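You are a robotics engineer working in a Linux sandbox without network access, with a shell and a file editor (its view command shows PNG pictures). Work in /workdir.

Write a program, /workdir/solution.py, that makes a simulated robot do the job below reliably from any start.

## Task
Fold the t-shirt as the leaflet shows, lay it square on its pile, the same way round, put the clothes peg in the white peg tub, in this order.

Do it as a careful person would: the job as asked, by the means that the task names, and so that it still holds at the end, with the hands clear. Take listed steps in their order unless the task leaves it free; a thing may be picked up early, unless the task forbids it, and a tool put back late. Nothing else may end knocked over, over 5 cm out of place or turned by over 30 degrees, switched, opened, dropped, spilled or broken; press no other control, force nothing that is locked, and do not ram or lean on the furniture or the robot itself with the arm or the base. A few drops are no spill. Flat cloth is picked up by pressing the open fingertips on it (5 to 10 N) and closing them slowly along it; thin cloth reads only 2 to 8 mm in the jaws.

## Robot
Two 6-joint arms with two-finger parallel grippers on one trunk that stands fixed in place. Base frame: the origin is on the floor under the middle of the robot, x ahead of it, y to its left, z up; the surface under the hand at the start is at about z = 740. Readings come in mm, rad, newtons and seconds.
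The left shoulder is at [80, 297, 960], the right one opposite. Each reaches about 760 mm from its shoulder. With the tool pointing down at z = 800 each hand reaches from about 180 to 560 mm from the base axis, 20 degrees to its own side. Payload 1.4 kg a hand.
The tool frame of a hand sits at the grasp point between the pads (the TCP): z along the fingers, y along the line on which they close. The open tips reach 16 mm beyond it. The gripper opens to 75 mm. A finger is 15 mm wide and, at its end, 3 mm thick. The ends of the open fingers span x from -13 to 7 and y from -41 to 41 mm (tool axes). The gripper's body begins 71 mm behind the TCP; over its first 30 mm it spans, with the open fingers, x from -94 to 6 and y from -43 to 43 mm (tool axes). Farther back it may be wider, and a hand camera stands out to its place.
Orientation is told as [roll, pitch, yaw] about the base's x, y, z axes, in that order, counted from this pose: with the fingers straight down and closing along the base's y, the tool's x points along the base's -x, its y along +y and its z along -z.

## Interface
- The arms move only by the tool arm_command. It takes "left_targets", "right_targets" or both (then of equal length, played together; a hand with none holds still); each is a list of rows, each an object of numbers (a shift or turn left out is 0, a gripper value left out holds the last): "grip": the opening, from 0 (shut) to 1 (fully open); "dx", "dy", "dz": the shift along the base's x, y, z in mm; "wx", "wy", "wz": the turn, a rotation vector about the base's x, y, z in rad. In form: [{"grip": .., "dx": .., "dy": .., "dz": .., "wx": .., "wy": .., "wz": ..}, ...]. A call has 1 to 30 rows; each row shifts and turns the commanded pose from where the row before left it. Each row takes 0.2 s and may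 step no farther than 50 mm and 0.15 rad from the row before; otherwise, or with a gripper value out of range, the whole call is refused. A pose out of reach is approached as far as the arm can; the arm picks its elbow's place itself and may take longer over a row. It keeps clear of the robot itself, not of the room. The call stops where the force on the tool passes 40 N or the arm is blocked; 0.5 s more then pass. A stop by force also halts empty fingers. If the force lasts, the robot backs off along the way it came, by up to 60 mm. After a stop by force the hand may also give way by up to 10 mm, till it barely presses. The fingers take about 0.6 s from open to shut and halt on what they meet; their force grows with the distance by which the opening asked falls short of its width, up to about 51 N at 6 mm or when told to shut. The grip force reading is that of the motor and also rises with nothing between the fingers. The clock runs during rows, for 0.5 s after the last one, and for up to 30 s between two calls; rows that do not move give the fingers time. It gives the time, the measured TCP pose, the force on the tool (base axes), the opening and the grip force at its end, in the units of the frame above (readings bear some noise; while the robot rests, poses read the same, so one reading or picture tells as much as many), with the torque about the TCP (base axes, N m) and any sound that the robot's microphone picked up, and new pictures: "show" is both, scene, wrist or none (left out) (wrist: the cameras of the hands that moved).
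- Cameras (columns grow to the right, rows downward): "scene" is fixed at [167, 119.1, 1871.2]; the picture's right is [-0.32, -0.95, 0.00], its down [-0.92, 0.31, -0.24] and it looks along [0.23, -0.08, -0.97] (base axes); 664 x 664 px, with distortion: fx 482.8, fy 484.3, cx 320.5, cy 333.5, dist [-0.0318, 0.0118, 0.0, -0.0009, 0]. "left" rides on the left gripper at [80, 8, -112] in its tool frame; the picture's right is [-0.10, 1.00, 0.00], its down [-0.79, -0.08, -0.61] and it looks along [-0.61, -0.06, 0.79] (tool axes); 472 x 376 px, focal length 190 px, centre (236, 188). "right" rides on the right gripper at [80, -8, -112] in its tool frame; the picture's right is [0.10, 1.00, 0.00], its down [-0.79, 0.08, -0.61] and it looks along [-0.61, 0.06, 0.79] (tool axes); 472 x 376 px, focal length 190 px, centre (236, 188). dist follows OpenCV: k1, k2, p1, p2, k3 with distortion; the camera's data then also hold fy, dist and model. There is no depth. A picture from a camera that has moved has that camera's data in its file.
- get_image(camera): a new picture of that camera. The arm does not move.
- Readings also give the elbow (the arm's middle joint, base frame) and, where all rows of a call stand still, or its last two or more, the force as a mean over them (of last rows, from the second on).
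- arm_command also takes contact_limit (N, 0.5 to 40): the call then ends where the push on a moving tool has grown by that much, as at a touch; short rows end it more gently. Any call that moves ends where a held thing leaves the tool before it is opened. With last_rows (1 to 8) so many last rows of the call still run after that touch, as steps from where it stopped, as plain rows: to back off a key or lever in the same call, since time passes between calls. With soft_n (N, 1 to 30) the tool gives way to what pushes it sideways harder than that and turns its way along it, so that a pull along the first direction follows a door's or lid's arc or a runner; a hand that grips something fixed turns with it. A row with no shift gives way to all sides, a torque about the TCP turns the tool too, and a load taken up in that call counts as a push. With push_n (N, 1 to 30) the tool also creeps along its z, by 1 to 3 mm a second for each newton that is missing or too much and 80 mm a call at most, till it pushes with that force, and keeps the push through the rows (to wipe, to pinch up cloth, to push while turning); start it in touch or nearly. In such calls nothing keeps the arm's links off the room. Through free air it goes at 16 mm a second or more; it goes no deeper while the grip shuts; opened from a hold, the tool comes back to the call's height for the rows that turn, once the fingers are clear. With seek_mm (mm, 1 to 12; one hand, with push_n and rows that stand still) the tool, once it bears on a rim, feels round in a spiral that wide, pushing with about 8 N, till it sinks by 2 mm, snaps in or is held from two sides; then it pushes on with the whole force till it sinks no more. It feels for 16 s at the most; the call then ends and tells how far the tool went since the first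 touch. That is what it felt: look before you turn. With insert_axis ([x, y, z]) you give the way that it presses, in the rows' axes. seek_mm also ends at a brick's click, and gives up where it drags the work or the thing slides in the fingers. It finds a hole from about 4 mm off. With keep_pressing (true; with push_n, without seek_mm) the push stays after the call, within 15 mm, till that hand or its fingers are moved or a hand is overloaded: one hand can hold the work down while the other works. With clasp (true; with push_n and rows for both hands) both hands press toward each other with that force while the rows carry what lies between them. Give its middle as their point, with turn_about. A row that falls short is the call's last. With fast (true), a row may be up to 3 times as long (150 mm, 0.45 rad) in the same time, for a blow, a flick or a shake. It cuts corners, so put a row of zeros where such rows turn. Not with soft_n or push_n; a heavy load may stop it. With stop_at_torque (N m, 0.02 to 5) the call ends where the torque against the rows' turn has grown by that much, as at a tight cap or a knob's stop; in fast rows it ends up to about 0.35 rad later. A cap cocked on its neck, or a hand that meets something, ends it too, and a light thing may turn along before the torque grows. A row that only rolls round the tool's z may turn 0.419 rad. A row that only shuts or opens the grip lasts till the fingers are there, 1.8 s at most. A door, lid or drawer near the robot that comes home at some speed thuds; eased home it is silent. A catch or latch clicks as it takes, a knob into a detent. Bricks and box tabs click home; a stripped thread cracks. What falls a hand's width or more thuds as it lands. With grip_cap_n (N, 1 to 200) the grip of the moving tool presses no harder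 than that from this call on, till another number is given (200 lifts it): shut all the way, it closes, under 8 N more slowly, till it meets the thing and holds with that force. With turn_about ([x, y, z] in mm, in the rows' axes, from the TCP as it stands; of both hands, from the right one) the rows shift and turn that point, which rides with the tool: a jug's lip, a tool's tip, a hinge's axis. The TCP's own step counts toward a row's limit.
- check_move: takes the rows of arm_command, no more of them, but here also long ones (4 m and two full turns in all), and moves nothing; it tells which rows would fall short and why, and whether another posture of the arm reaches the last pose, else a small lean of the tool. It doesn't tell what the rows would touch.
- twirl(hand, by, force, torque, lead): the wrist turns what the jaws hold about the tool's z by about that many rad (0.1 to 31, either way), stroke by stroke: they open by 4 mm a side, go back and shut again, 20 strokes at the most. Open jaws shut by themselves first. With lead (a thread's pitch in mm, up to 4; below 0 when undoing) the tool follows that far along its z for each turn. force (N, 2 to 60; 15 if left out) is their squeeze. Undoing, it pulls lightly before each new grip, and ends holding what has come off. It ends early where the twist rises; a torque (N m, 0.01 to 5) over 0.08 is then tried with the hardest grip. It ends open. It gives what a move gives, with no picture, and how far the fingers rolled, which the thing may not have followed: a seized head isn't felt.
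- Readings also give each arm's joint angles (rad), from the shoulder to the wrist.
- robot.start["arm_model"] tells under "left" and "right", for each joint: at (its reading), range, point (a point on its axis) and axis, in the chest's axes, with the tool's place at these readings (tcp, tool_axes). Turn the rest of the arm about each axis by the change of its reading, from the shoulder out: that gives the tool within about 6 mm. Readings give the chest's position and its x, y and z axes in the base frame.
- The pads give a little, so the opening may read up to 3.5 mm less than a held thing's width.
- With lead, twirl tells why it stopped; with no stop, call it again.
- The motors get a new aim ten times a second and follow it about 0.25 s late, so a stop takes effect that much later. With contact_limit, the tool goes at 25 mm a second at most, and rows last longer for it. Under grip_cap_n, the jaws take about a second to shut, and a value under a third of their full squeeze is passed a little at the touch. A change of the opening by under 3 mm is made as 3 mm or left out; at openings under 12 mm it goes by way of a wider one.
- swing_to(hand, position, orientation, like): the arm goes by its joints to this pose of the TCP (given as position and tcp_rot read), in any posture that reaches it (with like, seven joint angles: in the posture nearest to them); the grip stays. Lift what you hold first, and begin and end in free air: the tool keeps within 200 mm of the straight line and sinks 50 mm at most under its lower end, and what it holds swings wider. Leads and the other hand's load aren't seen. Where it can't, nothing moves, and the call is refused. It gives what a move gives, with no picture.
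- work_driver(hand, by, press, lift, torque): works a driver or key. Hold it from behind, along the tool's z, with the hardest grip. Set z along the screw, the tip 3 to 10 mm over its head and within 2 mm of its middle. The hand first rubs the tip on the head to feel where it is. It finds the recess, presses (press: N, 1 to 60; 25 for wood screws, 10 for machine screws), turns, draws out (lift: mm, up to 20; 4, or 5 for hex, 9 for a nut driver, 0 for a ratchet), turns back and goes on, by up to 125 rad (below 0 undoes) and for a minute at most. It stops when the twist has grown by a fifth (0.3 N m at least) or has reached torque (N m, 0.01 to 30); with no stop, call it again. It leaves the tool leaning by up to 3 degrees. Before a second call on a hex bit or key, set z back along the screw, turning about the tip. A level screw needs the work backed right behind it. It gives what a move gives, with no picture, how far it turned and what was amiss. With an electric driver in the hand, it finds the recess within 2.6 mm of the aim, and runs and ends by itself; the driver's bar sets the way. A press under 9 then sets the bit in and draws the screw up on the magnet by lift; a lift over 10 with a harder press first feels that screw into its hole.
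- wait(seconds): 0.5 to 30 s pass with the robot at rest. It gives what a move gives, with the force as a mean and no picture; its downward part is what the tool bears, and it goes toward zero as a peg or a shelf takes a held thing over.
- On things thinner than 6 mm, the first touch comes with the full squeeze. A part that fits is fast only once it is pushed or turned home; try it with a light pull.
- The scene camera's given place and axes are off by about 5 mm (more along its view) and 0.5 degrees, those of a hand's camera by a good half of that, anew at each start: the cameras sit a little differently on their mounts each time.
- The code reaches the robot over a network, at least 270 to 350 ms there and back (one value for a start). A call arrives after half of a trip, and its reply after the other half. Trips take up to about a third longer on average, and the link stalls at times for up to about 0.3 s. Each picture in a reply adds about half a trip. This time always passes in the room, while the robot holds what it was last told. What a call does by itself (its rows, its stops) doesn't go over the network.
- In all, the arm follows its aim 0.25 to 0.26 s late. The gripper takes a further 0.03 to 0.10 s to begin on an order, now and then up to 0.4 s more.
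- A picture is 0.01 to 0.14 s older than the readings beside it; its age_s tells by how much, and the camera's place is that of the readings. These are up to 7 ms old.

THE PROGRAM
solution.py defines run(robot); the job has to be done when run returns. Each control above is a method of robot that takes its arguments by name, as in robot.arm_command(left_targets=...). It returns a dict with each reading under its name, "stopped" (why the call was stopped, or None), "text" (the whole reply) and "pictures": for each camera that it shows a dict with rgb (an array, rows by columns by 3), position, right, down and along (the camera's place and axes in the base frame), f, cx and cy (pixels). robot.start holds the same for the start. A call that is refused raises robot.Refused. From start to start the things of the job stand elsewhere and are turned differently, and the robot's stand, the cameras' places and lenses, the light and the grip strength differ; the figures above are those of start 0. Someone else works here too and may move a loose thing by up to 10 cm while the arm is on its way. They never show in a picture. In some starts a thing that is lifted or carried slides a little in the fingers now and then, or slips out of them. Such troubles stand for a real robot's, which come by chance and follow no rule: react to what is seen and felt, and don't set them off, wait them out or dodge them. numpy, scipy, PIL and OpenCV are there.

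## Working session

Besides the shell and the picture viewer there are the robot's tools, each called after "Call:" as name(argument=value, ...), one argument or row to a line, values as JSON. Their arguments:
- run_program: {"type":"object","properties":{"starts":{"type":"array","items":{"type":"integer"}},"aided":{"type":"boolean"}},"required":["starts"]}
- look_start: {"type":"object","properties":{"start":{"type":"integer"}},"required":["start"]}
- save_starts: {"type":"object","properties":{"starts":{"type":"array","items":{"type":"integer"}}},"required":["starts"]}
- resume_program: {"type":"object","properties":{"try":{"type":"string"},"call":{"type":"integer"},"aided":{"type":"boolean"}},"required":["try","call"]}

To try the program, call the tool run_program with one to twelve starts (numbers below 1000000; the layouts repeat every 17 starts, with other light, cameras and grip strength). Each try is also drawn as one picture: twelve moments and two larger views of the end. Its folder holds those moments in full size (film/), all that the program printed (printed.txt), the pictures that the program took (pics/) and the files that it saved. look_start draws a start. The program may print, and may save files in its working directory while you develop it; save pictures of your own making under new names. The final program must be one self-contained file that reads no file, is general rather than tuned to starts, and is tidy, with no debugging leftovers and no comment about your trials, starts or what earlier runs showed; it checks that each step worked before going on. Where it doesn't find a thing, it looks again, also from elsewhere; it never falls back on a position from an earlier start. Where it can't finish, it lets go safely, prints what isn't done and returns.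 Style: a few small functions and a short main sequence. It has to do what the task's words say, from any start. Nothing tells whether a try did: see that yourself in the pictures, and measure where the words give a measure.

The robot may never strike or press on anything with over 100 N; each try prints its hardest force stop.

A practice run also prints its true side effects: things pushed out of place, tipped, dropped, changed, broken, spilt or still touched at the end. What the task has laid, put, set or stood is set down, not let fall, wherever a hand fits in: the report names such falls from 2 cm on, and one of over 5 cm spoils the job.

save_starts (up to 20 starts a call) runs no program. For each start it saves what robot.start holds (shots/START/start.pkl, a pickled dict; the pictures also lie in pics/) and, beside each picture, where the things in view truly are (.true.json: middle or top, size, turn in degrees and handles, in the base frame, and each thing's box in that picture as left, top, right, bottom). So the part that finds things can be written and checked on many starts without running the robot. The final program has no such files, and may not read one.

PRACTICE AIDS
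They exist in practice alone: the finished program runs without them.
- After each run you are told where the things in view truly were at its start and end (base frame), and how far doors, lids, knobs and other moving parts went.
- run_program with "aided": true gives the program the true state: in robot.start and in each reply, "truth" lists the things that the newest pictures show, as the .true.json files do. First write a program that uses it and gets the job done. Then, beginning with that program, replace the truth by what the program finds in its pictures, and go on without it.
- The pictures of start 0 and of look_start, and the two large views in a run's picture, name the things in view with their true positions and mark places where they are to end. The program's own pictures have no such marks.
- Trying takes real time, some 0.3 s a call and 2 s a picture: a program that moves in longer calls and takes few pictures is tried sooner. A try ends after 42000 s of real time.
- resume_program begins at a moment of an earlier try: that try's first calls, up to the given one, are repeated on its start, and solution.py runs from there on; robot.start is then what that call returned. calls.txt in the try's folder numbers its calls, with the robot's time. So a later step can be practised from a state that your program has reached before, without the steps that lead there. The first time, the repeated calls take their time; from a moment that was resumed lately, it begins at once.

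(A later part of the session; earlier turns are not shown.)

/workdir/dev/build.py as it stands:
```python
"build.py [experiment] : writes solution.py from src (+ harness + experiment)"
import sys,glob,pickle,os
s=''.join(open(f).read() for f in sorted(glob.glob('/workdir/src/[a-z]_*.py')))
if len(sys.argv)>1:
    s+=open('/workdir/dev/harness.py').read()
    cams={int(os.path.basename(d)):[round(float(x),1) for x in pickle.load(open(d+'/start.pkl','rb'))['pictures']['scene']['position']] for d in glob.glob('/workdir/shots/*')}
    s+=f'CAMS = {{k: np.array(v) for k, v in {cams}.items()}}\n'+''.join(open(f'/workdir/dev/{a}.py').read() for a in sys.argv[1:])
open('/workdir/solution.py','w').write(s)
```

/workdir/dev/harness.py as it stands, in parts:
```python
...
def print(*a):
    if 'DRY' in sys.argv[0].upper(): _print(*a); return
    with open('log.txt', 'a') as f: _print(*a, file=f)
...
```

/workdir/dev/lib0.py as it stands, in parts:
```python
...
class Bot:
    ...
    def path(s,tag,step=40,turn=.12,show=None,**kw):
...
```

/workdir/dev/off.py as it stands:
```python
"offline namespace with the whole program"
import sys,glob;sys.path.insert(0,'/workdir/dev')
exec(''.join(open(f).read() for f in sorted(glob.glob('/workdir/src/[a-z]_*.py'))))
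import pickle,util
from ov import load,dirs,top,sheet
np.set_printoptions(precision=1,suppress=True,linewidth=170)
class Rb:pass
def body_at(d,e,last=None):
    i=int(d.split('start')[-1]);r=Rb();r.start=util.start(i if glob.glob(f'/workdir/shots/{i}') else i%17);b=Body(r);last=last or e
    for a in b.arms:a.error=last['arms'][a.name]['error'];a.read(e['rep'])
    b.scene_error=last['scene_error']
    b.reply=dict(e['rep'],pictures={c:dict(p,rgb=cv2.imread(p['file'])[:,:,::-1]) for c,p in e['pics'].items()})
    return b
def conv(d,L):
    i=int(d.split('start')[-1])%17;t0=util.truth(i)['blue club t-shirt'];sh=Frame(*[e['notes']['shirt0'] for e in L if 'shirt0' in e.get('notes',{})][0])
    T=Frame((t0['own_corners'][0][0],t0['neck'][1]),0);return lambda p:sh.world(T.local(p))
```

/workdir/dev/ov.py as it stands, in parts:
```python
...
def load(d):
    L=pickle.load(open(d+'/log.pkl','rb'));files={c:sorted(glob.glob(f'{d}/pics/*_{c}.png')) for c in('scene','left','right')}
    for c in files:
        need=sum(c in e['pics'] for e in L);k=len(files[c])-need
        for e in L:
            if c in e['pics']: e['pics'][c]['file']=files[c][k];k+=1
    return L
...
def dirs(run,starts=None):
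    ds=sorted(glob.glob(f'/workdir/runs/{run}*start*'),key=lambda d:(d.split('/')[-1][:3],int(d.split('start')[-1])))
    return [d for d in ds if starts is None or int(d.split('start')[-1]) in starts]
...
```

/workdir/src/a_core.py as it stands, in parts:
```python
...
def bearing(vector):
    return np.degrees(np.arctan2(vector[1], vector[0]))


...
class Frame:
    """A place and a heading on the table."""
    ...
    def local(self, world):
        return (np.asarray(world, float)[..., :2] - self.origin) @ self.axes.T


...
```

```bash
cd /workdir && python - <<'E'
import sys;sys.path.insert(0,'/workdir/dev')
from off import *
for R in '016','018':
 for d in dirs(R,None):
  L=load(d);cv=conv(d,L);P=[e['notes']['pilefit'] for e in L if 'pilefit' in e.get('notes',{})];K=[k for k,e in enumerate(L) if e['who']=='lead']
  if not P or len(K)<4: continue
  P=Frame(*P[0][:2]);out=[]
  for k in K[:2]:
    e=L[k];t=[t for t in e['rep'].get('truth',[]) if 'club' in t['name'] and 'neck' in t]
    if not t: out.append('-');continue
    l,r=(e['arms'][a] for a in('left','right'));F=Frame((l['tip']+r['tip'])/2,bearing(l['tip']-r['tip'])-90);dz=r['tip'][2]-l['tip'][2]
    n=F.local(cv(t[0]['neck']));c=[F.local(cv(p)) for p in t[0]['own_corners'][:2]]
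    loc=lambda a:np.r_[a[:2]@F.axes.T,a[2]]
    out.append('neck %4.0f %4.0f dz %3.0f corr %4.0f hemdz %3.0f rz %s'%(*n,dz,n[1]+1.22*dz,t[0]['own_corners'][1][2]-t[0]['own_corners'][0][2]-dz,(loc(r['axes'][:,2])*10).round().astype(int)))
  print(R,d.split('start')[-1].rjust(2),' | '.join(out))
E
```

```text
016  0 neck   13    2 dz   2 corr    5 hemdz  -1 rz [ 4  7 -6] | neck   18   -2 dz   2 corr   -0 hemdz  -5 rz [ 6  8 -1]
016  1 neck   11   10 dz   3 corr   14 hemdz  25 rz [ 4  7 -6] | neck   14    7 dz  11 corr   20 hemdz  12 rz [ 7  7 -4]
016  2 neck   11    0 dz   9 corr   12 hemdz   4 rz [ 4  7 -6] | neck   17    5 dz   7 corr   13 hemdz   0 rz [ 4  8 -5]
016  4 neck   15    0 dz   1 corr    1 hemdz   0 rz [ 4  7 -6] | neck   48   -6 dz   8 corr    4 hemdz  -7 rz [ 7  7 -1]
016  5 neck   19   -6 dz  13 corr    9 hemdz  -6 rz [ 4  7 -6] | neck   25  -18 dz  14 corr   -1 hemdz  -4 rz [ 6  8 -1]
016  6 neck   14  -10 dz  -3 corr  -14 hemdz  13 rz [ 4  7 -6] | neck   38   -0 dz -19 corr  -24 hemdz  17 rz [3 9 1]
016  7 neck   21   -3 dz  -9 corr  -14 hemdz  21 rz [ 5  5 -7] | neck   46   -2 dz  -7 corr  -11 hemdz  10 rz [ 7  6 -3]
016  8 neck   17   20 dz  -3 corr   17 hemdz  -2 rz [ 4  7 -6] | neck   34   15 dz  -1 corr   14 hemdz  -2 rz [ 6  7 -3]
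016  9 neck   10    3 dz  -1 corr    2 hemdz   2 rz [ 4  7 -6] | neck   35   -4 dz   3 corr   -0 hemdz  -3 rz [ 6  7 -3]
016 12 neck   12    3 dz   1 corr    4 hemdz  -4 rz [ 4  7 -6] | neck   32   -1 dz  10 corr   11 hemdz -11 rz [ 5  6 -6]
016 14 neck   17  -19 dz  -3 corr  -22 hemdz  10 rz [ 4  7 -6] | neck   44  -14 dz -21 corr  -40 hemdz  20 rz [5 9 1]
018 20 neck   13  -11 dz   2 corr   -8 hemdz  12 rz [ 4  7 -6] | neck   37  -24 dz   5 corr  -18 hemdz  16 rz [4 9 1]
018 22 neck   16  -13 dz   5 corr   -7 hemdz   4 rz [ 4  6 -6] | neck   31  -11 dz  -0 corr  -11 hemdz   3 rz [ 6  7 -2]
018 23 neck   11    1 dz  -1 corr    1 hemdz  27 rz [ 4  7 -6] | neck   27  -15 dz  10 corr   -2 hemdz  20 rz [4 9 1]
018 26 neck   19   17 dz   4 corr   22 hemdz   8 rz [ 4  7 -6] | neck   33    5 dz  14 corr   22 hemdz  -4 rz [ 7  6 -4]
018 27 neck   13    2 dz  -1 corr    2 hemdz  13 rz [ 5  6 -6] | neck   19   -3 dz   2 corr   -0 hemdz   7 rz [ 7  7 -2]
018 28 neck   25  -20 dz   9 corr   -9 hemdz  10 rz [ 5  7 -6] | neck   51  -24 dz  10 corr  -12 hemdz   4 rz [ 7  7 -1]
018 30 neck   20  -19 dz   5 corr  -13 hemdz   9 rz [ 4  6 -6] | neck   44  -35 dz  11 corr  -22 hemdz  15 rz [5 9 1]
018 32 neck   16    0 dz   4 corr    5 hemdz -12 rz [ 5  6 -6] | neck   13   -7 dz  13 corr   10 hemdz -18 rz [ 5  8 -4]
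018 33 neck   22   -3 dz   3 corr   -0 hemdz   7 rz [ 4  6 -6] | neck   37    3 dz   2 corr    5 hemdz  -3 rz [ 6  6 -4]
018 40 neck   20  -11 dz  -0 corr  -11 hemdz  42 rz [ 4  7 -6] | neck   35  -15 dz  -1 corr  -17 hemdz  41 rz [5 9 1]
```

```bash
cd /workdir; wc -l src/*.py dev/h2.py dev/x7.py dev/harness.py dev/build.py; cat src/a_core.py
```

```text
  465 src/a_core.py
  163 src/b_cloth.py
  240 src/c_shirt.py
  122 src/d_peg.py
   41 src/e_main.py
   56 dev/h2.py
   36 dev/x7.py
   37 dev/harness.py
    8 dev/build.py
 1168 total
"""Fold the t-shirt as the leaflet shows, lay it on its pile, put the clothes peg in its tub.

Lengths are in mm, in the base frame.  A place on the flat shirt is (u, v): u from the hem toward
the collar, v from the middle toward the robot's left.
"""
from collections import namedtuple

import cv2
import numpy as np
from scipy.spatial import cKDTree
from scipy.spatial.transform import Rotation

TABLE = 740.0
CLOTH = TABLE + 2
PILE = TABLE + 41
UP = np.array([0.0, 0.0, 1.0])

HALF_SHIRT = np.array([(0, 0), (0, 182), (293, 183), (277, 219), (376, 281), (386, 271), (444, 174),
                       (454, 153), (482, 79), (489, 66), (499, 57), (490, 45), (484, 29), (481, 0)], float)
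SHIRT = np.r_[HALF_SHIRT, HALF_SHIRT[-2::-1] * [1, -1]]
SLEEVE = np.r_[HALF_SHIRT[2:6], [(420, 214)]]
NECK = np.r_[[(474, 100)], SHIRT[8:19], [(474, -100)]]
WIDTH = 199.0
PILE_SIZE = np.array([226.0, 203.0])
HANDOVER = (340, 20)
HEM_X, LAND, TRAIL, UNTWIST, SPIN, SPIN_PUSH = 285, 0, (12, 22), 8, -180, 3.0
HEM_LEAN, HEM_BITE, HEM_PUSH = 13, 28, 7
INSET, BITE, APART, LEAN, PUSH, TILTS = 18, 34, 4, 0, 7, (-8, 40)
OVER, SINK, AHEAD, LOW, END_LEAN, RAKE, RISE, NEAREST, TWIST = -6, 0.05, 2, 14, 6, 14, 16, 204, 3
TUB_SCORE, PEG_TRIES = 0.52, 8

JOINTS = [0, 1, 3, 4, 5, 6]
# How far each joint trails its order, going backward and going forward.
LAG = np.radians([[-0.4, -1.4, -0.85, -0.8, -0.75, -0.85], [0.4, 1.25, 0.6, 0.75, 0.7, 0.8]])
STIFFNESS = np.array([80.0, 80, 80, 40, 10, 10])           # N m per rad
# Spread of what the readings get wrong: joint angles, arm base, tool, camera mount.
ARM_SPREAD = np.r_[np.radians([0.6, 1, 1.5, 3, 1.5, 2.5]), [12] * 3, [5] * 3, [0.006] * 3]
SCENE_SPREAD = np.r_[[8] * 3, [0.01] * 3]

Goal = namedtuple('Goal', 'tip axes grip push', defaults=(None, None, None, 0.0))


class Trouble(Exception):
    """A step that did not work and could not be put right."""


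# ---------------------------------------------------------------- geometry

def turn(vector):
    return Rotation.from_rotvec(vector).as_matrix()


def turn_between(axes, wanted):
    return Rotation.from_matrix(wanted @ axes.T).as_rotvec()


def hand_axes(heading, tilt, lean=0.0):
    """Tool axes for a heading about z, with the fingers tilted toward it and leaned to its left, in degrees."""
    return Rotation.from_euler('ZXY', [heading, lean, -tilt], degrees=True).as_matrix() * [-1, 1, -1]


def unit(degrees):
    return np.array([np.cos(np.radians(degrees)), np.sin(np.radians(degrees))])


def bearing(vector):
    return np.degrees(np.arctan2(vector[1], vector[0]))


def at(place, height):
    return np.array([place[0], place[1], height], float)


class Frame:
    """A place and a heading on the table."""

    def __init__(self, origin, heading):
        self.origin, self.heading = np.array(origin[:2], float), heading
        self.axes = np.array([unit(heading), unit(heading + 90)])

    def world(self, local):
        return self.origin + np.asarray(local, float) @ self.axes

    def local(self, world):
        return (np.asarray(world, float)[..., :2] - self.origin) @ self.axes.T


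# ---------------------------------------------------------------- arms

class Arm:
    """Kinematics of one arm, with its reading errors and joint friction made up for."""

    def __init__(self, name, start):
        model, chest = start['arm_model'][name], np.array(start['chest position'])
        self.name, self.side = name, 1 if name == 'left' else -1
        self.zero = np.array(model['at'])[JOINTS]
        self.low, self.high = np.array(model['range'])[JOINTS].T + [[0.07], [-0.07]]
        self.low[[2, 4]], self.high[[2, 4]] = (0.4, 0.35), (2.9, 2.8)
        self.points = np.array(model['point'])[JOINTS] + chest
        self.hinges = np.array(model['axis'])[JOINTS]
        self.hinges /= np.linalg.norm(self.hinges, axis=1)[:, None]
        self.tcp = np.array(model['tcp']) + chest
        self.tool = Rotation.from_matrix(np.array(model['tool_axes']).T).as_matrix()
        self.base = self.points[0, :2]
        self.error = np.zeros(len(ARM_SPREAD))
        self.grip = 1.0
        self.read(start)
        self.restart(False)

    def chain(self, q):
        """The TCP and tool axes as they would be read, and each joint's point and axis."""
        axes, shift, points, hinges = np.eye(3), np.zeros(3), [], []
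        for point, hinge, step in zip(self.points, self.hinges, turn(self.hinges * (q - self.zero)[:, None])):
            points.append(axes @ point + shift)
            hinges.append(axes @ hinge)
            shift, axes = shift + axes @ (point - step @ point), axes @ step
        return axes @ self.tcp + shift, axes @ self.tool, np.array(points), np.array(hinges)

    def true_pose(self, q):
        """Where the lowest point between the fingertips truly is, the tool axes, and their Jacobian."""
        tcp, axes, points, hinges = self.chain(q + self.error[:6])
        tip = tcp + axes @ (self.error[9:12] + [-3 - 7 * np.tanh(6 * axes[2, 0]), 0, 16])
        return tip + self.error[6:9], axes, np.r_[np.cross(hinges, tip - points).T, hinges.T]

    def solve(self, tip, axes, q):
        """Joint angles near q for a true pose, and by how much they miss it."""
        weight = np.array([1, 1, 1, 25, 25, 25.0])
        for _ in range(25):
            now, now_axes, jacobian = self.true_pose(q)
            miss, jacobian = weight * np.r_[tip - now, turn_between(now_axes, axes)], weight[:, None] * jacobian
            for _ in range(3):
                step = np.linalg.solve(jacobian.T @ jacobian + 30 * np.eye(6), jacobian.T @ miss)
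                jacobian[:, ((q <= self.low) & (step < 0)) | ((q >= self.high) & (step > 0))] = 0
            if np.abs(step).max() < 3e-4:
                break
            q = np.clip(q + step / max(1, np.abs(step).max() / 0.4), self.low, self.high)
        return q, np.linalg.norm(miss)

    def posture(self, tip, axes):
        """Joint angles for a true pose, wherever the arm is now, and by how much they miss it."""
        q = np.array([-self.side * np.radians(bearing(tip[:2] - self.base)), 0.8, 1.3, 0.9, 1.57, 0])
        q, _ = self.solve(tip, hand_axes(bearing(tip[:2] - self.base), 20), q)
        first = self.true_pose(q)[1]
        q, _ = self.solve(tip, Rotation.align_vectors([axes[:, 2]], [first[:, 2]])[0].as_matrix() @ first, q)
        return self.solve(tip, axes, q)

    def reaches(self, tip, axes, bend=0.8):
        """Whether the arm takes that pose with its elbow still well bent."""
        q, miss = self.posture(tip, axes)
        return miss < 0.25 and q[2] > bend

    def tilt_for(self, tips, heading, least=0, most=45):
        """The smallest tilt with which the arm reaches all these places."""
        return next((tilt for tilt in np.arange(least, most, 4)
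                     if all(self.reaches(tip, hand_axes(heading, tilt)) for tip in tips)), most)

    def read(self, reply):
        self.q = np.array(reply[self.name + '_joint angles'])[JOINTS]
        self.width = reply[self.name + '_gripper_width']
        self.squeeze = reply[self.name + '_gripper_force']
        self.tip, self.axes, _ = self.true_pose(self.q)

    def holds(self, least):
        """Whether the jaws press on something at least that thick."""
        return self.width > least and self.squeeze > 3.5

    def lead(self):
        return self.lag.mean(0) + self.slack * (self.lag[1] - self.lag[0]) / 2

    def restart(self, leading):
        """Go on from the measured pose, which the order either leads as usual or has been set to."""
        self.lag, self.slack = LAG, self.slack if leading else np.zeros(6)
        self.order, self.aim = self.q + leading * self.lead(), self.q
        self.goal = Goal(self.tip, self.axes, self.grip)

    def next_order(self, goal):
        """The joint order that brings the tool to the goal and presses it down with the goal's push."""
        q, _ = self.solve(goal.tip, goal.axes, self.aim)
        if goal.push:
            q = q - self.true_pose(q)[2][2] * goal.push / 1000 / STIFFNESS
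        self.slack = np.clip(self.slack + (q - self.aim) / 0.003, -1, 1)
        self.aim, self.goal = q, goal
        return q + self.lead()

    def learn(self):
        """At rest in free air, what is left between aim and reading goes into the next order."""
        if self.miss() > 25:                               # more than friction: the robot holds another order
            self.lag, self.order, self.aim = LAG, self.q + self.lead(), self.q
        left, edge = self.aim - self.q, np.abs(self.slack) > 0.99
        share = np.where(np.array([[-1], [1]]) * self.slack > 0, 1.0, 0.5)
        self.lag = np.clip(self.lag + edge * share * left, LAG - 0.03, LAG + 0.03)
        self.lag[1] = np.maximum(self.lag[1], self.lag[0] + 0.004)
        self.slack = np.clip(2 * (self.order - self.q - self.lag.mean(0)) / (self.lag[1] - self.lag[0]), -1, 1)
        self.aim = self.q

    def fits_rows(self, orders):
        poses = [self.chain(q)[:2] for q in orders]
        return all(np.linalg.norm(b[0] - a[0]) < 49 and np.linalg.norm(turn_between(a[1], b[1])) < 0.148
                   for a, b in zip(poses, poses[1:]))

    def miss(self):
        return np.linalg.norm(self.tip - self.goal.tip)


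def between(first, last, share):
    """The goal part of the way between two goals."""
    return Goal(first.tip + share * (last.tip - first.tip), turn(share * turn_between(first.axes, last.axes)) @ first.axes,
                first.grip + share * (last.grip - first.grip), first.push + share * (last.push - first.push))


def filled(goal, before):
    return Goal(*(old if new is None else new for new, old in zip(goal, before)))


class Body:
    """Both arms and the cameras."""

    def __init__(self, robot):
        self.robot = robot
        self.left, self.right = self.arms = Arm('left', robot.start), Arm('right', robot.start)
        self.scene_error = np.zeros(6)
        self.reply = robot.start

    def plan(self, ways, step):
        """Joint orders and grips for each arm, in steps that one row can take."""
        orders = {arm: [(arm.order, arm.grip)] for arm in ways}
        for goals in zip(*ways.values()):
            legs = {arm: (arm.goal, filled(goal, arm.goal)) for arm, goal in zip(ways, goals)}
            count = max(max(np.linalg.norm(b.tip - a.tip), 320 * np.linalg.norm(turn_between(a.axes, b.axes)))
                        for a, b in legs.values()) / step
            for share in np.linspace(0, 1, max(1, int(np.ceil(count))) + 1)[1:]:
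                ends = {arm: arm.next_order(between(*leg, share)) for arm, leg in legs.items()}
                parts = next(parts for parts in range(1, 200) if all(
                    arm.fits_rows(np.linspace(orders[arm][-1][0], end, parts + 1)) for arm, end in ends.items()))
                for arm, end in ends.items():
                    orders[arm] += [(q, arm.goal.grip) for q in np.linspace(orders[arm][-1][0], end, parts + 1)[1:]]
        return orders

    def move(self, ways, step=36.0, show='none', settle=False, **options):
        """Lead the arms through their goals together; tells whether they went all the way."""
        orders = self.plan({arm: way + [Goal()] * 2 * settle for arm, way in ways.items()}, step)
        total = len(next(iter(orders.values()))) - 1
        for first in range(0, total, 30):
            rows = {arm.name + '_targets': rows_for(arm, orders[arm][first:first + 31]) for arm in ways}
            self.reply = self.robot.arm_command(**rows, show=show if first + 30 >= total else 'none', **options)
            for arm in self.arms:
                arm.read(self.reply)
            for arm in ways:
                arm.order, arm.grip = orders[arm][min(first + 30, total)]
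            if self.reply['stopped'] or 'out of reach' in self.reply['text']:
                for arm in ways:
                    arm.restart(not self.reply['stopped'])
                return False
        for arm in ways if settle else ():
            arm.learn()
        return True

    def travel(self, goals, clear=TABLE + 130, **options):
        """Lift the hands clear of the table, then swing them to their goals by the joints."""
        lifted = {arm: at(arm.goal.tip, max(arm.goal.tip[2], clear)) for arm in goals}
        ends = {arm: np.array([arm.solve(lifted[arm], arm.goal.axes, arm.aim)[0], arm.posture(goal.tip, goal.axes)[0]])
                for arm, goal in goals.items()}
        count = 1 + int(max(np.abs(last - first).max() for first, last in ends.values()) / 0.5)
        ways = {}
        for arm, goal in goals.items():
            poses = [arm.true_pose(q) for q in np.linspace(*ends[arm], count + 1)[1:-1]]
            ways[arm] = [Goal(lifted[arm])] + [Goal(at(tip, max(tip[2], clear)), axes) for tip, axes, _ in poses] + [goal]
        return self.move(ways, step=44, **options)

    def nearer(self, place):
        return self.left if place[1] > -20 else self.right

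    def views(self):
        """The newest pictures."""
        arms = {arm.name: arm for arm in self.arms}
        return [View(self, picture, arms.get(name)) for name, picture in self.reply['pictures'].items()]


def rows_for(arm, orders):
    poses = [arm.chain(q)[:2] for q, _ in orders]
    names = 'dx', 'dy', 'dz', 'wx', 'wy', 'wz', 'grip'
    return [dict(zip(names, map(float, [*(b[0] - a[0]), *turn_between(a[1], b[1]), np.clip(grip, 0, 1)])))
            for a, b, (_, grip) in zip(poses, poses[1:], orders[1:])]


# ---------------------------------------------------------------- pictures

class View:
    """One picture, with the place of its camera corrected by the present calibration."""

    def __init__(self, body, picture, arm):
        self.body, self.arm, self.q = body, arm, None if arm is None else arm.q
        self.rgb = cv2.GaussianBlur(np.asarray(picture['rgb'], np.float32), (0, 0), 0.7)
        self.lens = np.array([[picture['f'], 0, picture['cx']], [0, picture.get('fy', picture['f']), picture['cy']], [0, 0, 1.0]])
        self.distortion = np.array(picture.get('dist', np.zeros(5)), float)
        self.told = np.array(picture['position'], float), np.array([picture[k] for k in ('right', 'down', 'along')], float).T
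        self.locate()

    def locate(self):
        """Set the camera's place and axes, and how they would move with each calibration value."""
        place, axes = self.told
        if self.arm is None:
            error = self.body.scene_error
            self.place, self.axes, self.moves = place + error[:3], turn(error[3:]) @ axes, np.eye(6)
            return
        error = self.arm.error
        told_tcp, told_tool = self.arm.chain(self.q)[:2]
        tcp, tool, points, hinges = self.arm.chain(self.q + error[:6])
        place = tcp + tool @ (error[9:12] + told_tool.T @ (place - told_tcp))
        self.place, self.axes = place + error[6:9], tool @ turn(error[12:]) @ told_tool.T @ axes
        none = np.zeros((3, 3))
        self.moves = np.block([[np.cross(hinges, place - points).T, np.eye(3), tool, none], [hinges.T, none, none, tool]])

    def rays(self, pixels):
        flat = cv2.undistortPoints(np.asarray(pixels, float).reshape(-1, 1, 2), self.lens, self.distortion).reshape(-1, 2)
        return np.c_[flat, np.ones(len(flat))] @ self.axes.T

    def ground(self, pixels, height):
        """Where the pixels lie if they are at that height."""
        rays = self.rays(pixels)
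        return (self.place + rays * ((height - self.place[2]) / np.minimum(rays[:, 2:], -0.05)))[:, :2]

    def pixels(self, places):
        x, y, z = np.moveaxis((places - self.place) @ self.axes, -1, 0)
        x, y = x / np.maximum(z, 1e-3), y / np.maximum(z, 1e-3)
        k1, k2, p1, p2, k3 = self.distortion
        r2 = np.minimum(x * x + y * y, 4)
        swell = 1 + r2 * (k1 + r2 * (k2 + r2 * k3))
        x, y = x * swell + 2 * p1 * x * y + p2 * (r2 + 2 * x * x), y * swell + p1 * (r2 + 2 * y * y) + 2 * p2 * x * y
        found = np.stack([self.lens[0, 0] * x + self.lens[0, 2], self.lens[1, 1] * y + self.lens[1, 2]], -1)
        return np.where((z > 1)[..., None], np.clip(found, -99, 9999), -99)

    def sample(self, image, places):
        """An image of this camera, read at a grid of places."""
        return cv2.remap(image.astype(np.float32), self.pixels(places).astype(np.float32), None, cv2.INTER_LINEAR)

    def blue(self):
        red, _, blue = np.moveaxis(self.rgb, -1, 0)
        return blue > 1.25 * red + 8

    def wood(self):
        red, green, blue = np.moveaxis(self.rgb, -1, 0)
        return (red > 1.2 * blue) & (green > 1.05 * blue) & (red > 58) & (green > 0.68 * red)

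    def fiery(self):
        return self.rgb[..., 0] > 1.9 * self.rgb[..., 1] + 10

    def red(self):
        return self.fiery() & (self.rgb[..., 1] < 1.45 * self.rgb[..., 2] + 8)

    def cloth_votes(self):
        """1 for pixels of blue cloth, -1 for those of the table."""
        return 1.0 * self.blue() - self.wood()

    def white(self):
        """Pixels that are clearly paler than the table, whatever the cast of the light."""
        paleness = np.log((self.rgb[..., 2] + 5) / (self.rgb[..., 0] + 5))
        return (paleness > np.percentile(np.r_[paleness[self.wood()], 0], 18) + 0.17) & ~self.blue()

    def white_votes(self):
        """1 for plain white pixels, less near print, -1 for those of the table or of blue cloth, 0 for dark or red ones."""
        light, near = self.rgb.sum(-1), np.ones((7, 7), np.uint8)
        inked = cv2.dilate(np.uint8(light < 0.68 * cv2.morphologyEx(light, cv2.MORPH_CLOSE, near)), near)
        peg = cv2.dilate(np.uint8(self.red()), np.ones((11, 11), np.uint8))
        return np.where(self.white(), 1 - 1.5 * inked, -1) * (1 - peg) * (light > 0.42 * np.median(np.r_[light[self.wood()], 0]))

    def outline(self):
        """Pixels where blue cloth borders on the table, and for each a pixel just beyond the border."""
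        warmth, near = self.rgb[..., 0] - self.rgb[..., 2], np.ones((5, 5), np.uint8)
        level = warmth - (cv2.dilate(warmth, near) + cv2.erode(warmth, near)) / 2
        table = np.uint8(self.wood() & ~self.white())
        shadow = cv2.dilate(table, np.ones((21, 21), np.uint8)) & (self.rgb[..., 0] > 1.3 * self.rgb[..., 2] + 3) & (self.rgb[..., 0] < 60)
        border = (cv2.dilate(np.uint8(self.blue()), near) & cv2.dilate(table | shadow, np.ones((7, 7), np.uint8))) > 0
        border[:3] = border[-3:] = border[:, :3] = border[:, -3:] = False
        found = []
        for step in (1, 0), (0, 1):
            beside = np.roll(level, (-step[1], -step[0]), (0, 1))
            rows, columns = np.nonzero(border & (level * beside < 0))
            share = level[rows, columns] / (level - beside)[rows, columns]
            found.append(np.c_[columns, rows] + share[:, None] * step)
        found = np.vstack(found)
        slopes = np.stack(np.gradient(cv2.GaussianBlur(warmth, (0, 0), 1.2))[::-1], -1)[tuple(found.round().astype(int).T[::-1])]
        return found, found + slopes / (np.linalg.norm(slopes, axis=1, keepdims=True) + 1e-6)

    def on_ground(self, pixels, beyond, height):
        """Outline pixels as places at that height, with their outward normals."""
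        places = self.ground(pixels, height)
        along = self.ground(pixels + (beyond - pixels) @ [[0, 1], [-1, 0]], height) - places
        normals = along @ [[0, 1], [-1, 0]]
        return places, normals / (np.linalg.norm(normals, axis=1, keepdims=True) + 1e-9)


def grid(xs, ys, height):
    return np.stack(np.meshgrid(xs, ys, [float(height)], indexing='ij'), -1)[:, :, 0]


def border_points(polygon):
    """Points every mm along a polygon that runs clockwise, with their outward normals."""
    points, normals = [], []
    for a, b in zip(polygon, polygon[1:]):
        count = int(np.linalg.norm(b - a))
        points.append(np.linspace(a, b, count, endpoint=False))
        normals.append(np.tile(unit(bearing(b - a) + 90), (count, 1)))
    return np.vstack(points), np.vstack(normals)


def box(length, width):
    return np.array([(-1, -1), (-1, 1), (1, 1), (1, -1)]) * [length / 2, width / 2]


def spot(views, votes, polygon, headings, xs, ys, heights=(CLOTH,), cell=5.0):
    """The frame in which a shape has most votes within it and fewest around it, and its score from -1 to 1."""
    reach = cell * int(np.abs(polygon).max() * 1.3 / cell + 4)
    xs, ys = np.arange(xs[0] - reach, xs[1] + reach, cell), np.arange(ys[0] - reach, ys[1] + reach, cell)
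    maps = [np.min([view.sample(votes(view), grid(xs, ys, height)) for height in heights], axis=0) for view in views]
    tally = sum(maps) / np.maximum(sum(np.abs(one) for one in maps), 1)
    best = []
    for heading in headings:
        shape = np.zeros((int(2 * reach / cell) + 1,) * 2, np.uint8)
        cv2.fillPoly(shape, [(Frame((reach, reach), heading).world(polygon)[:, ::-1] / cell).round().astype(np.int32)], 1)
        ring = cv2.dilate(shape, np.ones((int(30 / cell) | 1,) * 2, np.uint8)) - shape
        score = cv2.matchTemplate(tally, np.float32(0.65 * shape / shape.sum() - 0.35 * ring / ring.sum()), cv2.TM_CCORR)
        row, column = np.unravel_index(score.argmax(), score.shape)
        best.append((score.max(), xs[row] + reach, ys[column] + reach, heading))
    score, x, y, heading = max(best)
    return Frame((x, y), heading), score


def calibrate(body, views, shirt, reaches):
    """Fit the arms' and cameras' errors and the shirt's place, so that all pictures show its outline there."""
    points, normals = border_points(SHIRT)
    outlines = [[part[::max(1, len(part) // 600)] for part in view.outline()] for view in views]
    slots = {body.left: slice(3, 18), body.right: slice(18, 33), None: slice(33, 39)}
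    spread = np.r_[100, 100, 0.2, ARM_SPREAD, ARM_SPREAD, SCENE_SPREAD]
    for reach in reaches:
        tree = cKDTree(np.c_[points, 3 * reach * normals])
        values = np.r_[0, 0, 0, body.left.error, body.right.error, body.scene_error]
        matrix, vector, matched = np.diag(spread ** -2), -values / spread ** 2, []
        for view, (pixels, beyond) in zip(views, outlines):
            view.locate()
            if not len(pixels):
                matched.append(0)
                continue
            places, facing = view.on_ground(pixels, beyond, CLOTH)
            far, nearest = tree.query(np.c_[shirt.local(places), 3 * reach * facing @ shirt.axes.T])
            normal, lever = normals[nearest] @ shirt.axes, points[nearest] @ shirt.axes
            sight = np.c_[places, np.full(len(places), CLOTH)] - view.place
            pull = np.c_[normal, -(normal * sight[:, :2]).sum(1) / sight[:, 2]]
            rows = np.zeros((len(places), len(values)))
            rows[:, :3] = -np.c_[normal, lever[:, 0] * normal[:, 1] - lever[:, 1] * normal[:, 0]]
            rows[:, slots[view.arm]] = np.c_[pull, np.cross(sight, pull)] @ view.moves
            blur = np.linalg.norm(sight, axis=1) * np.linalg.norm(pull, axis=1) / view.lens[0, 0]
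            weight = (1 + (far / reach) ** 2) ** -2 / (4 * blur ** 2 + reach ** 2)
            matrix += rows.T @ (rows * weight[:, None])
            vector -= rows.T @ (weight * ((places - shirt.origin - lever) * normal).sum(1))
            matched.append(int((far < 4).sum()))
        values += np.linalg.solve(matrix, vector)
        shirt = Frame(shirt.origin + values[:2], shirt.heading + np.degrees(values[2]))
        body.left.error, body.right.error, body.scene_error = (values[slot] for slot in slots.values())
    for view in views:
        view.locate()
    for arm in body.arms:
        arm.tip, arm.axes, _ = arm.true_pose(arm.q)
        arm.goal = Goal(arm.tip, arm.axes, arm.grip)
    return shirt, matched
```

```bash
cd /workdir; cat src/b_cloth.py
```

```text
# ---------------------------------------------------------------- looking

def rest_goal(arm):
    return Goal(np.array([250.0, arm.side * 470, 1000]), hand_axes(arm.side * 25, 0), 1.0)


def put_aside(body, *arms):
    goals = {arm: rest_goal(arm) for arm in arms if np.linalg.norm(arm.tip - rest_goal(arm).tip) > 30}
    if goals:
        body.travel(goals, TABLE + 160)


def take_turn(body, place):
    """The hand that is nearer to a place, with the other one out of its way."""
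    arm = body.nearer(place)
    put_aside(body, *(other for other in body.arms if other is not arm))
    return arm


def look(body, spots):
    """Pictures from the hands' cameras.  spots gives each hand a place for its tips, a heading and the least tilt."""
    body.travel({arm: Goal(tip, hand_axes(heading, arm.tilt_for([tip], heading, tilt)), float(arm.grip > 0))
                 for arm, (tip, heading, tilt) in spots.items()}, show='wrist', settle=True)
    return body.views()


def look_at(body, frame, u, v=135, height=210, tilt=-8, heading=0):
    """Pictures from both hands, held on either side of a frame's middle line."""
    return look(body, {arm: (at(frame.world((u, arm.side * v)), TABLE + height), arm.side * heading, tilt) for arm in body.arms})


def look_down(body, place, height=250):
    """A picture from the nearer hand, held over a place."""
    arm = take_turn(body, place)
    return look(body, {arm: (at(place, TABLE + height), bearing(place - arm.base) / 2, -8)})


def search(body, what, find, places):
    """Look down on one place after another, till find makes the thing out in the picture."""
    for place in places:
        found = find(look_down(body, np.array(place, float)))
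        if found is not None:
            return found
    raise Trouble(what + ' was not found')


def survey(body):
    """Find the flat shirt and calibrate both arms on its outline."""
    views = body.views()
    for x in 300, 400, 230, None:
        shirt, score = spot(views, View.cloth_votes, SHIRT, (0, -8, 8), (110, 350), (-330, 330))
        if score > 0.5:
            break
        if x is None:
            raise Trouble('the flat t-shirt was not found')
        views += look_at(body, Frame((x, 0), 0), 0, 170, 300)
    shirt, _ = calibrate(body, views, shirt, [40, 30, 25, 20, 15, 10, 7, 5, 3])
    for place in (225, 160, 210, 10, -10), (160, 190, 160, 15, -60), (100, 180, 150, -25, 0), (280, 220, 200, -5, 20), (350, 150, 140, 30, -10):
        views += look_at(body, shirt, *place)
        shirt, matched = calibrate(body, views, shirt, [15, 10, 6, 4, 3, 2, 2])
    if sum(matched) < 1000:
        raise Trouble('the t-shirt does not lie flat')
    return shirt


def outline_of(views, thickness=0.0, level=CLOTH):
    """Places on the outline of cloth that thick with their outward normals, from steep enough lines of sight."""
    places, normals = [np.zeros((0, 2))], [np.zeros((0, 2))]
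    for view in views:
        pixels, beyond = view.outline()
        if len(pixels):
            found, facing = view.on_ground(pixels, beyond, level + thickness / 4)
            sight = (found - view.place[:2]) / (view.place[2] - level)
            hidden = thickness * np.maximum((sight * facing).sum(1), 0)
            keep = (np.linalg.norm(sight, axis=1) < 1.7) & (hidden < 10)
            places.append((found - facing * hidden[:, None])[keep])
            normals.append(facing[keep])
    return np.vstack(places), np.vstack(normals)


def refit(frame, polygon, outline, reaches=(35, 25, 18, 12, 8, 5, 3, 3)):
    """Shift and turn a frame till the polygon lies on the outline; also the share of it that was seen."""
    (points, normals), (places, facing) = border_points(polygon), outline
    if not len(places):
        return frame, 0.0
    middle = points.mean(0)
    for reach in reaches:
        tree = cKDTree(np.c_[places, 3 * reach * facing])
        lever, normal, pivot = (points - middle) @ frame.axes, normals @ frame.axes, frame.world(middle)
        far, nearest = tree.query(np.c_[pivot + lever, 3 * reach * normal])
        rows = np.c_[normal, lever[:, 0] * normal[:, 1] - lever[:, 1] * normal[:, 0]]
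        weighted = rows.T * (1 + (far / reach) ** 2) ** -2
        change = np.linalg.solve(weighted @ rows + np.diag([1, 1, 3e4]), weighted @ ((places[nearest] - pivot - lever) * normal).sum(1))
        heading = frame.heading + np.degrees(change[2])
        frame = Frame(Frame(pivot + change[:2], heading).world(-middle), heading)
    return frame, np.mean(cKDTree(places).query(frame.world(points))[0] < 5)


def fit_box(frame, size, outline):
    """The rectangle, near the given one, along which the outline runs: its frame in the middle, its size, and the share seen of its near end and sides."""
    size = np.array(size, float)
    for reach in 70, 45, 30, 20, 14, 14:
        places, facing = frame.local(outline[0]), outline[1] @ frame.axes.T
        sides, slopes, seen = np.outer(size / 2, [-1, 1]), [], []
        for axis, end in (0, 0), (0, 1), (1, 0), (1, 1):
            along, across = places[:, 1 - axis], places[:, axis]
            near = (facing[:, axis] * (2 * end - 1) > 0.75) & (np.abs(across - sides[axis, end]) < reach)
            bands = np.linspace(-0.44, 0.44, 9) * size[1 - axis]
            marks = np.array([((a + b) / 2, np.median(across[inside])) for a, b in zip(bands, bands[1:])
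                              if (inside := near & (along > a) & (along < b)).sum() > 3]).reshape(-1, 2)
            seen.append(len(marks) / 8)
            if len(marks) > 1:
                sides[axis, end] = np.median(marks[:, 1])
                slopes += [((2 * axis - 1) * (b[1] - a[1]) / (b[0] - a[0])) for i, a in enumerate(marks) for b in marks[i + 1:] if b[0] - a[0] > 70]
        frame = Frame(frame.world(sides.mean(1)), frame.heading + (np.degrees(np.median(slopes)) if slopes else 0))
        size = sides[:, 1] - sides[:, 0]
    return frame, size, min(seen[:1] + seen[2:])


# ---------------------------------------------------------------- handling cloth

def hover(body, aims, level):
    """Bring each hand to its goal from above, correcting on the way, till it is a finger's breadth over the level."""
    body.travel({arm: Goal(at(aim.tip, level + 100), aim.axes, aim.grip) for arm, aim in aims.items()}, level + 100)
    for height in 45, 32, 24, 18:
        body.move({arm: [Goal(at(aim.tip, level + height + lead), aim.axes) for lead in (18, 9, 0)[height < 40:]]
                   for arm, aim in aims.items()}, step=20, settle=True)
        if height < 40 and all(arm.miss() < 2.5 for arm in aims):
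            break


def pinch(body, spots, opening, thickness=2.0, push=7.0):
    """Pinch up cloth across its edge.  spots gives each hand a place for its inner finger, the way to the edge, and its axes."""
    def closing(arm, share, force):
        place, out, axes = spots[arm]
        return Goal(at(place + (1 - share) * opening / 2 * out, CLOTH + thickness / 6), axes, (1 - share) * opening / 75, force)

    hover(body, {arm: closing(arm, 0, 0) for arm in spots}, CLOTH + thickness / 2)
    done = 0
    for force in push, push - 2, push - 4:
        steps = [(done, 0), (done, force / 2), (done, force)] + [
            (share, force) for share in np.r_[np.linspace(done, 1, 1 + int((1 - done) * opening // 5)), 1, 1]]
        if body.move({arm: [closing(arm, *step) for step in steps] for arm in spots}, step=13):
            return
        done = np.clip(1 - max(arm.width for arm in spots) / opening, 0, 1)


def arch(arm, end, axes, peak, count=10):
    """Goals that carry what the hand holds over to the end, like a page."""
    first, last = Goal(arm.goal.tip, arm.goal.axes, 0.0), Goal(end, axes, 0.0)
    goals = [between(first, last, share) for share in np.linspace(0, 1, count + 1)[1:]]
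    rises = [peak * min(1, 2.4 * share, 2.4 * (1 - share)) for share in np.linspace(0, 1, count + 1)[1:]]
    return [Goal(first.tip + 8 * UP)] + [Goal(goal.tip + (rise + 6 * (rise > 0)) * UP, goal.axes) for goal, rise in zip(goals, rises)]


def let_go(body, ways, rake=25.0, opening=30.0, rise=12.0):
    """Open the fingers and draw each hand along its way and up, which unrolls the pinched edge."""
    steps = ((0, 0, 0), (opening / 4, 0, 0.5), (opening / 2, 1, 1), (opening / 2, 1, 1),
             ((opening + rake) / 2, rise / 3, 1), (opening / 2 + rake, rise, 1), (opening / 2 + rake, 80, 1))
    body.move({arm: [Goal(arm.goal.tip + at(ahead * way, up), None, share * opening / 75) for ahead, up, share in steps]
               for arm, way in ways.items()})
```

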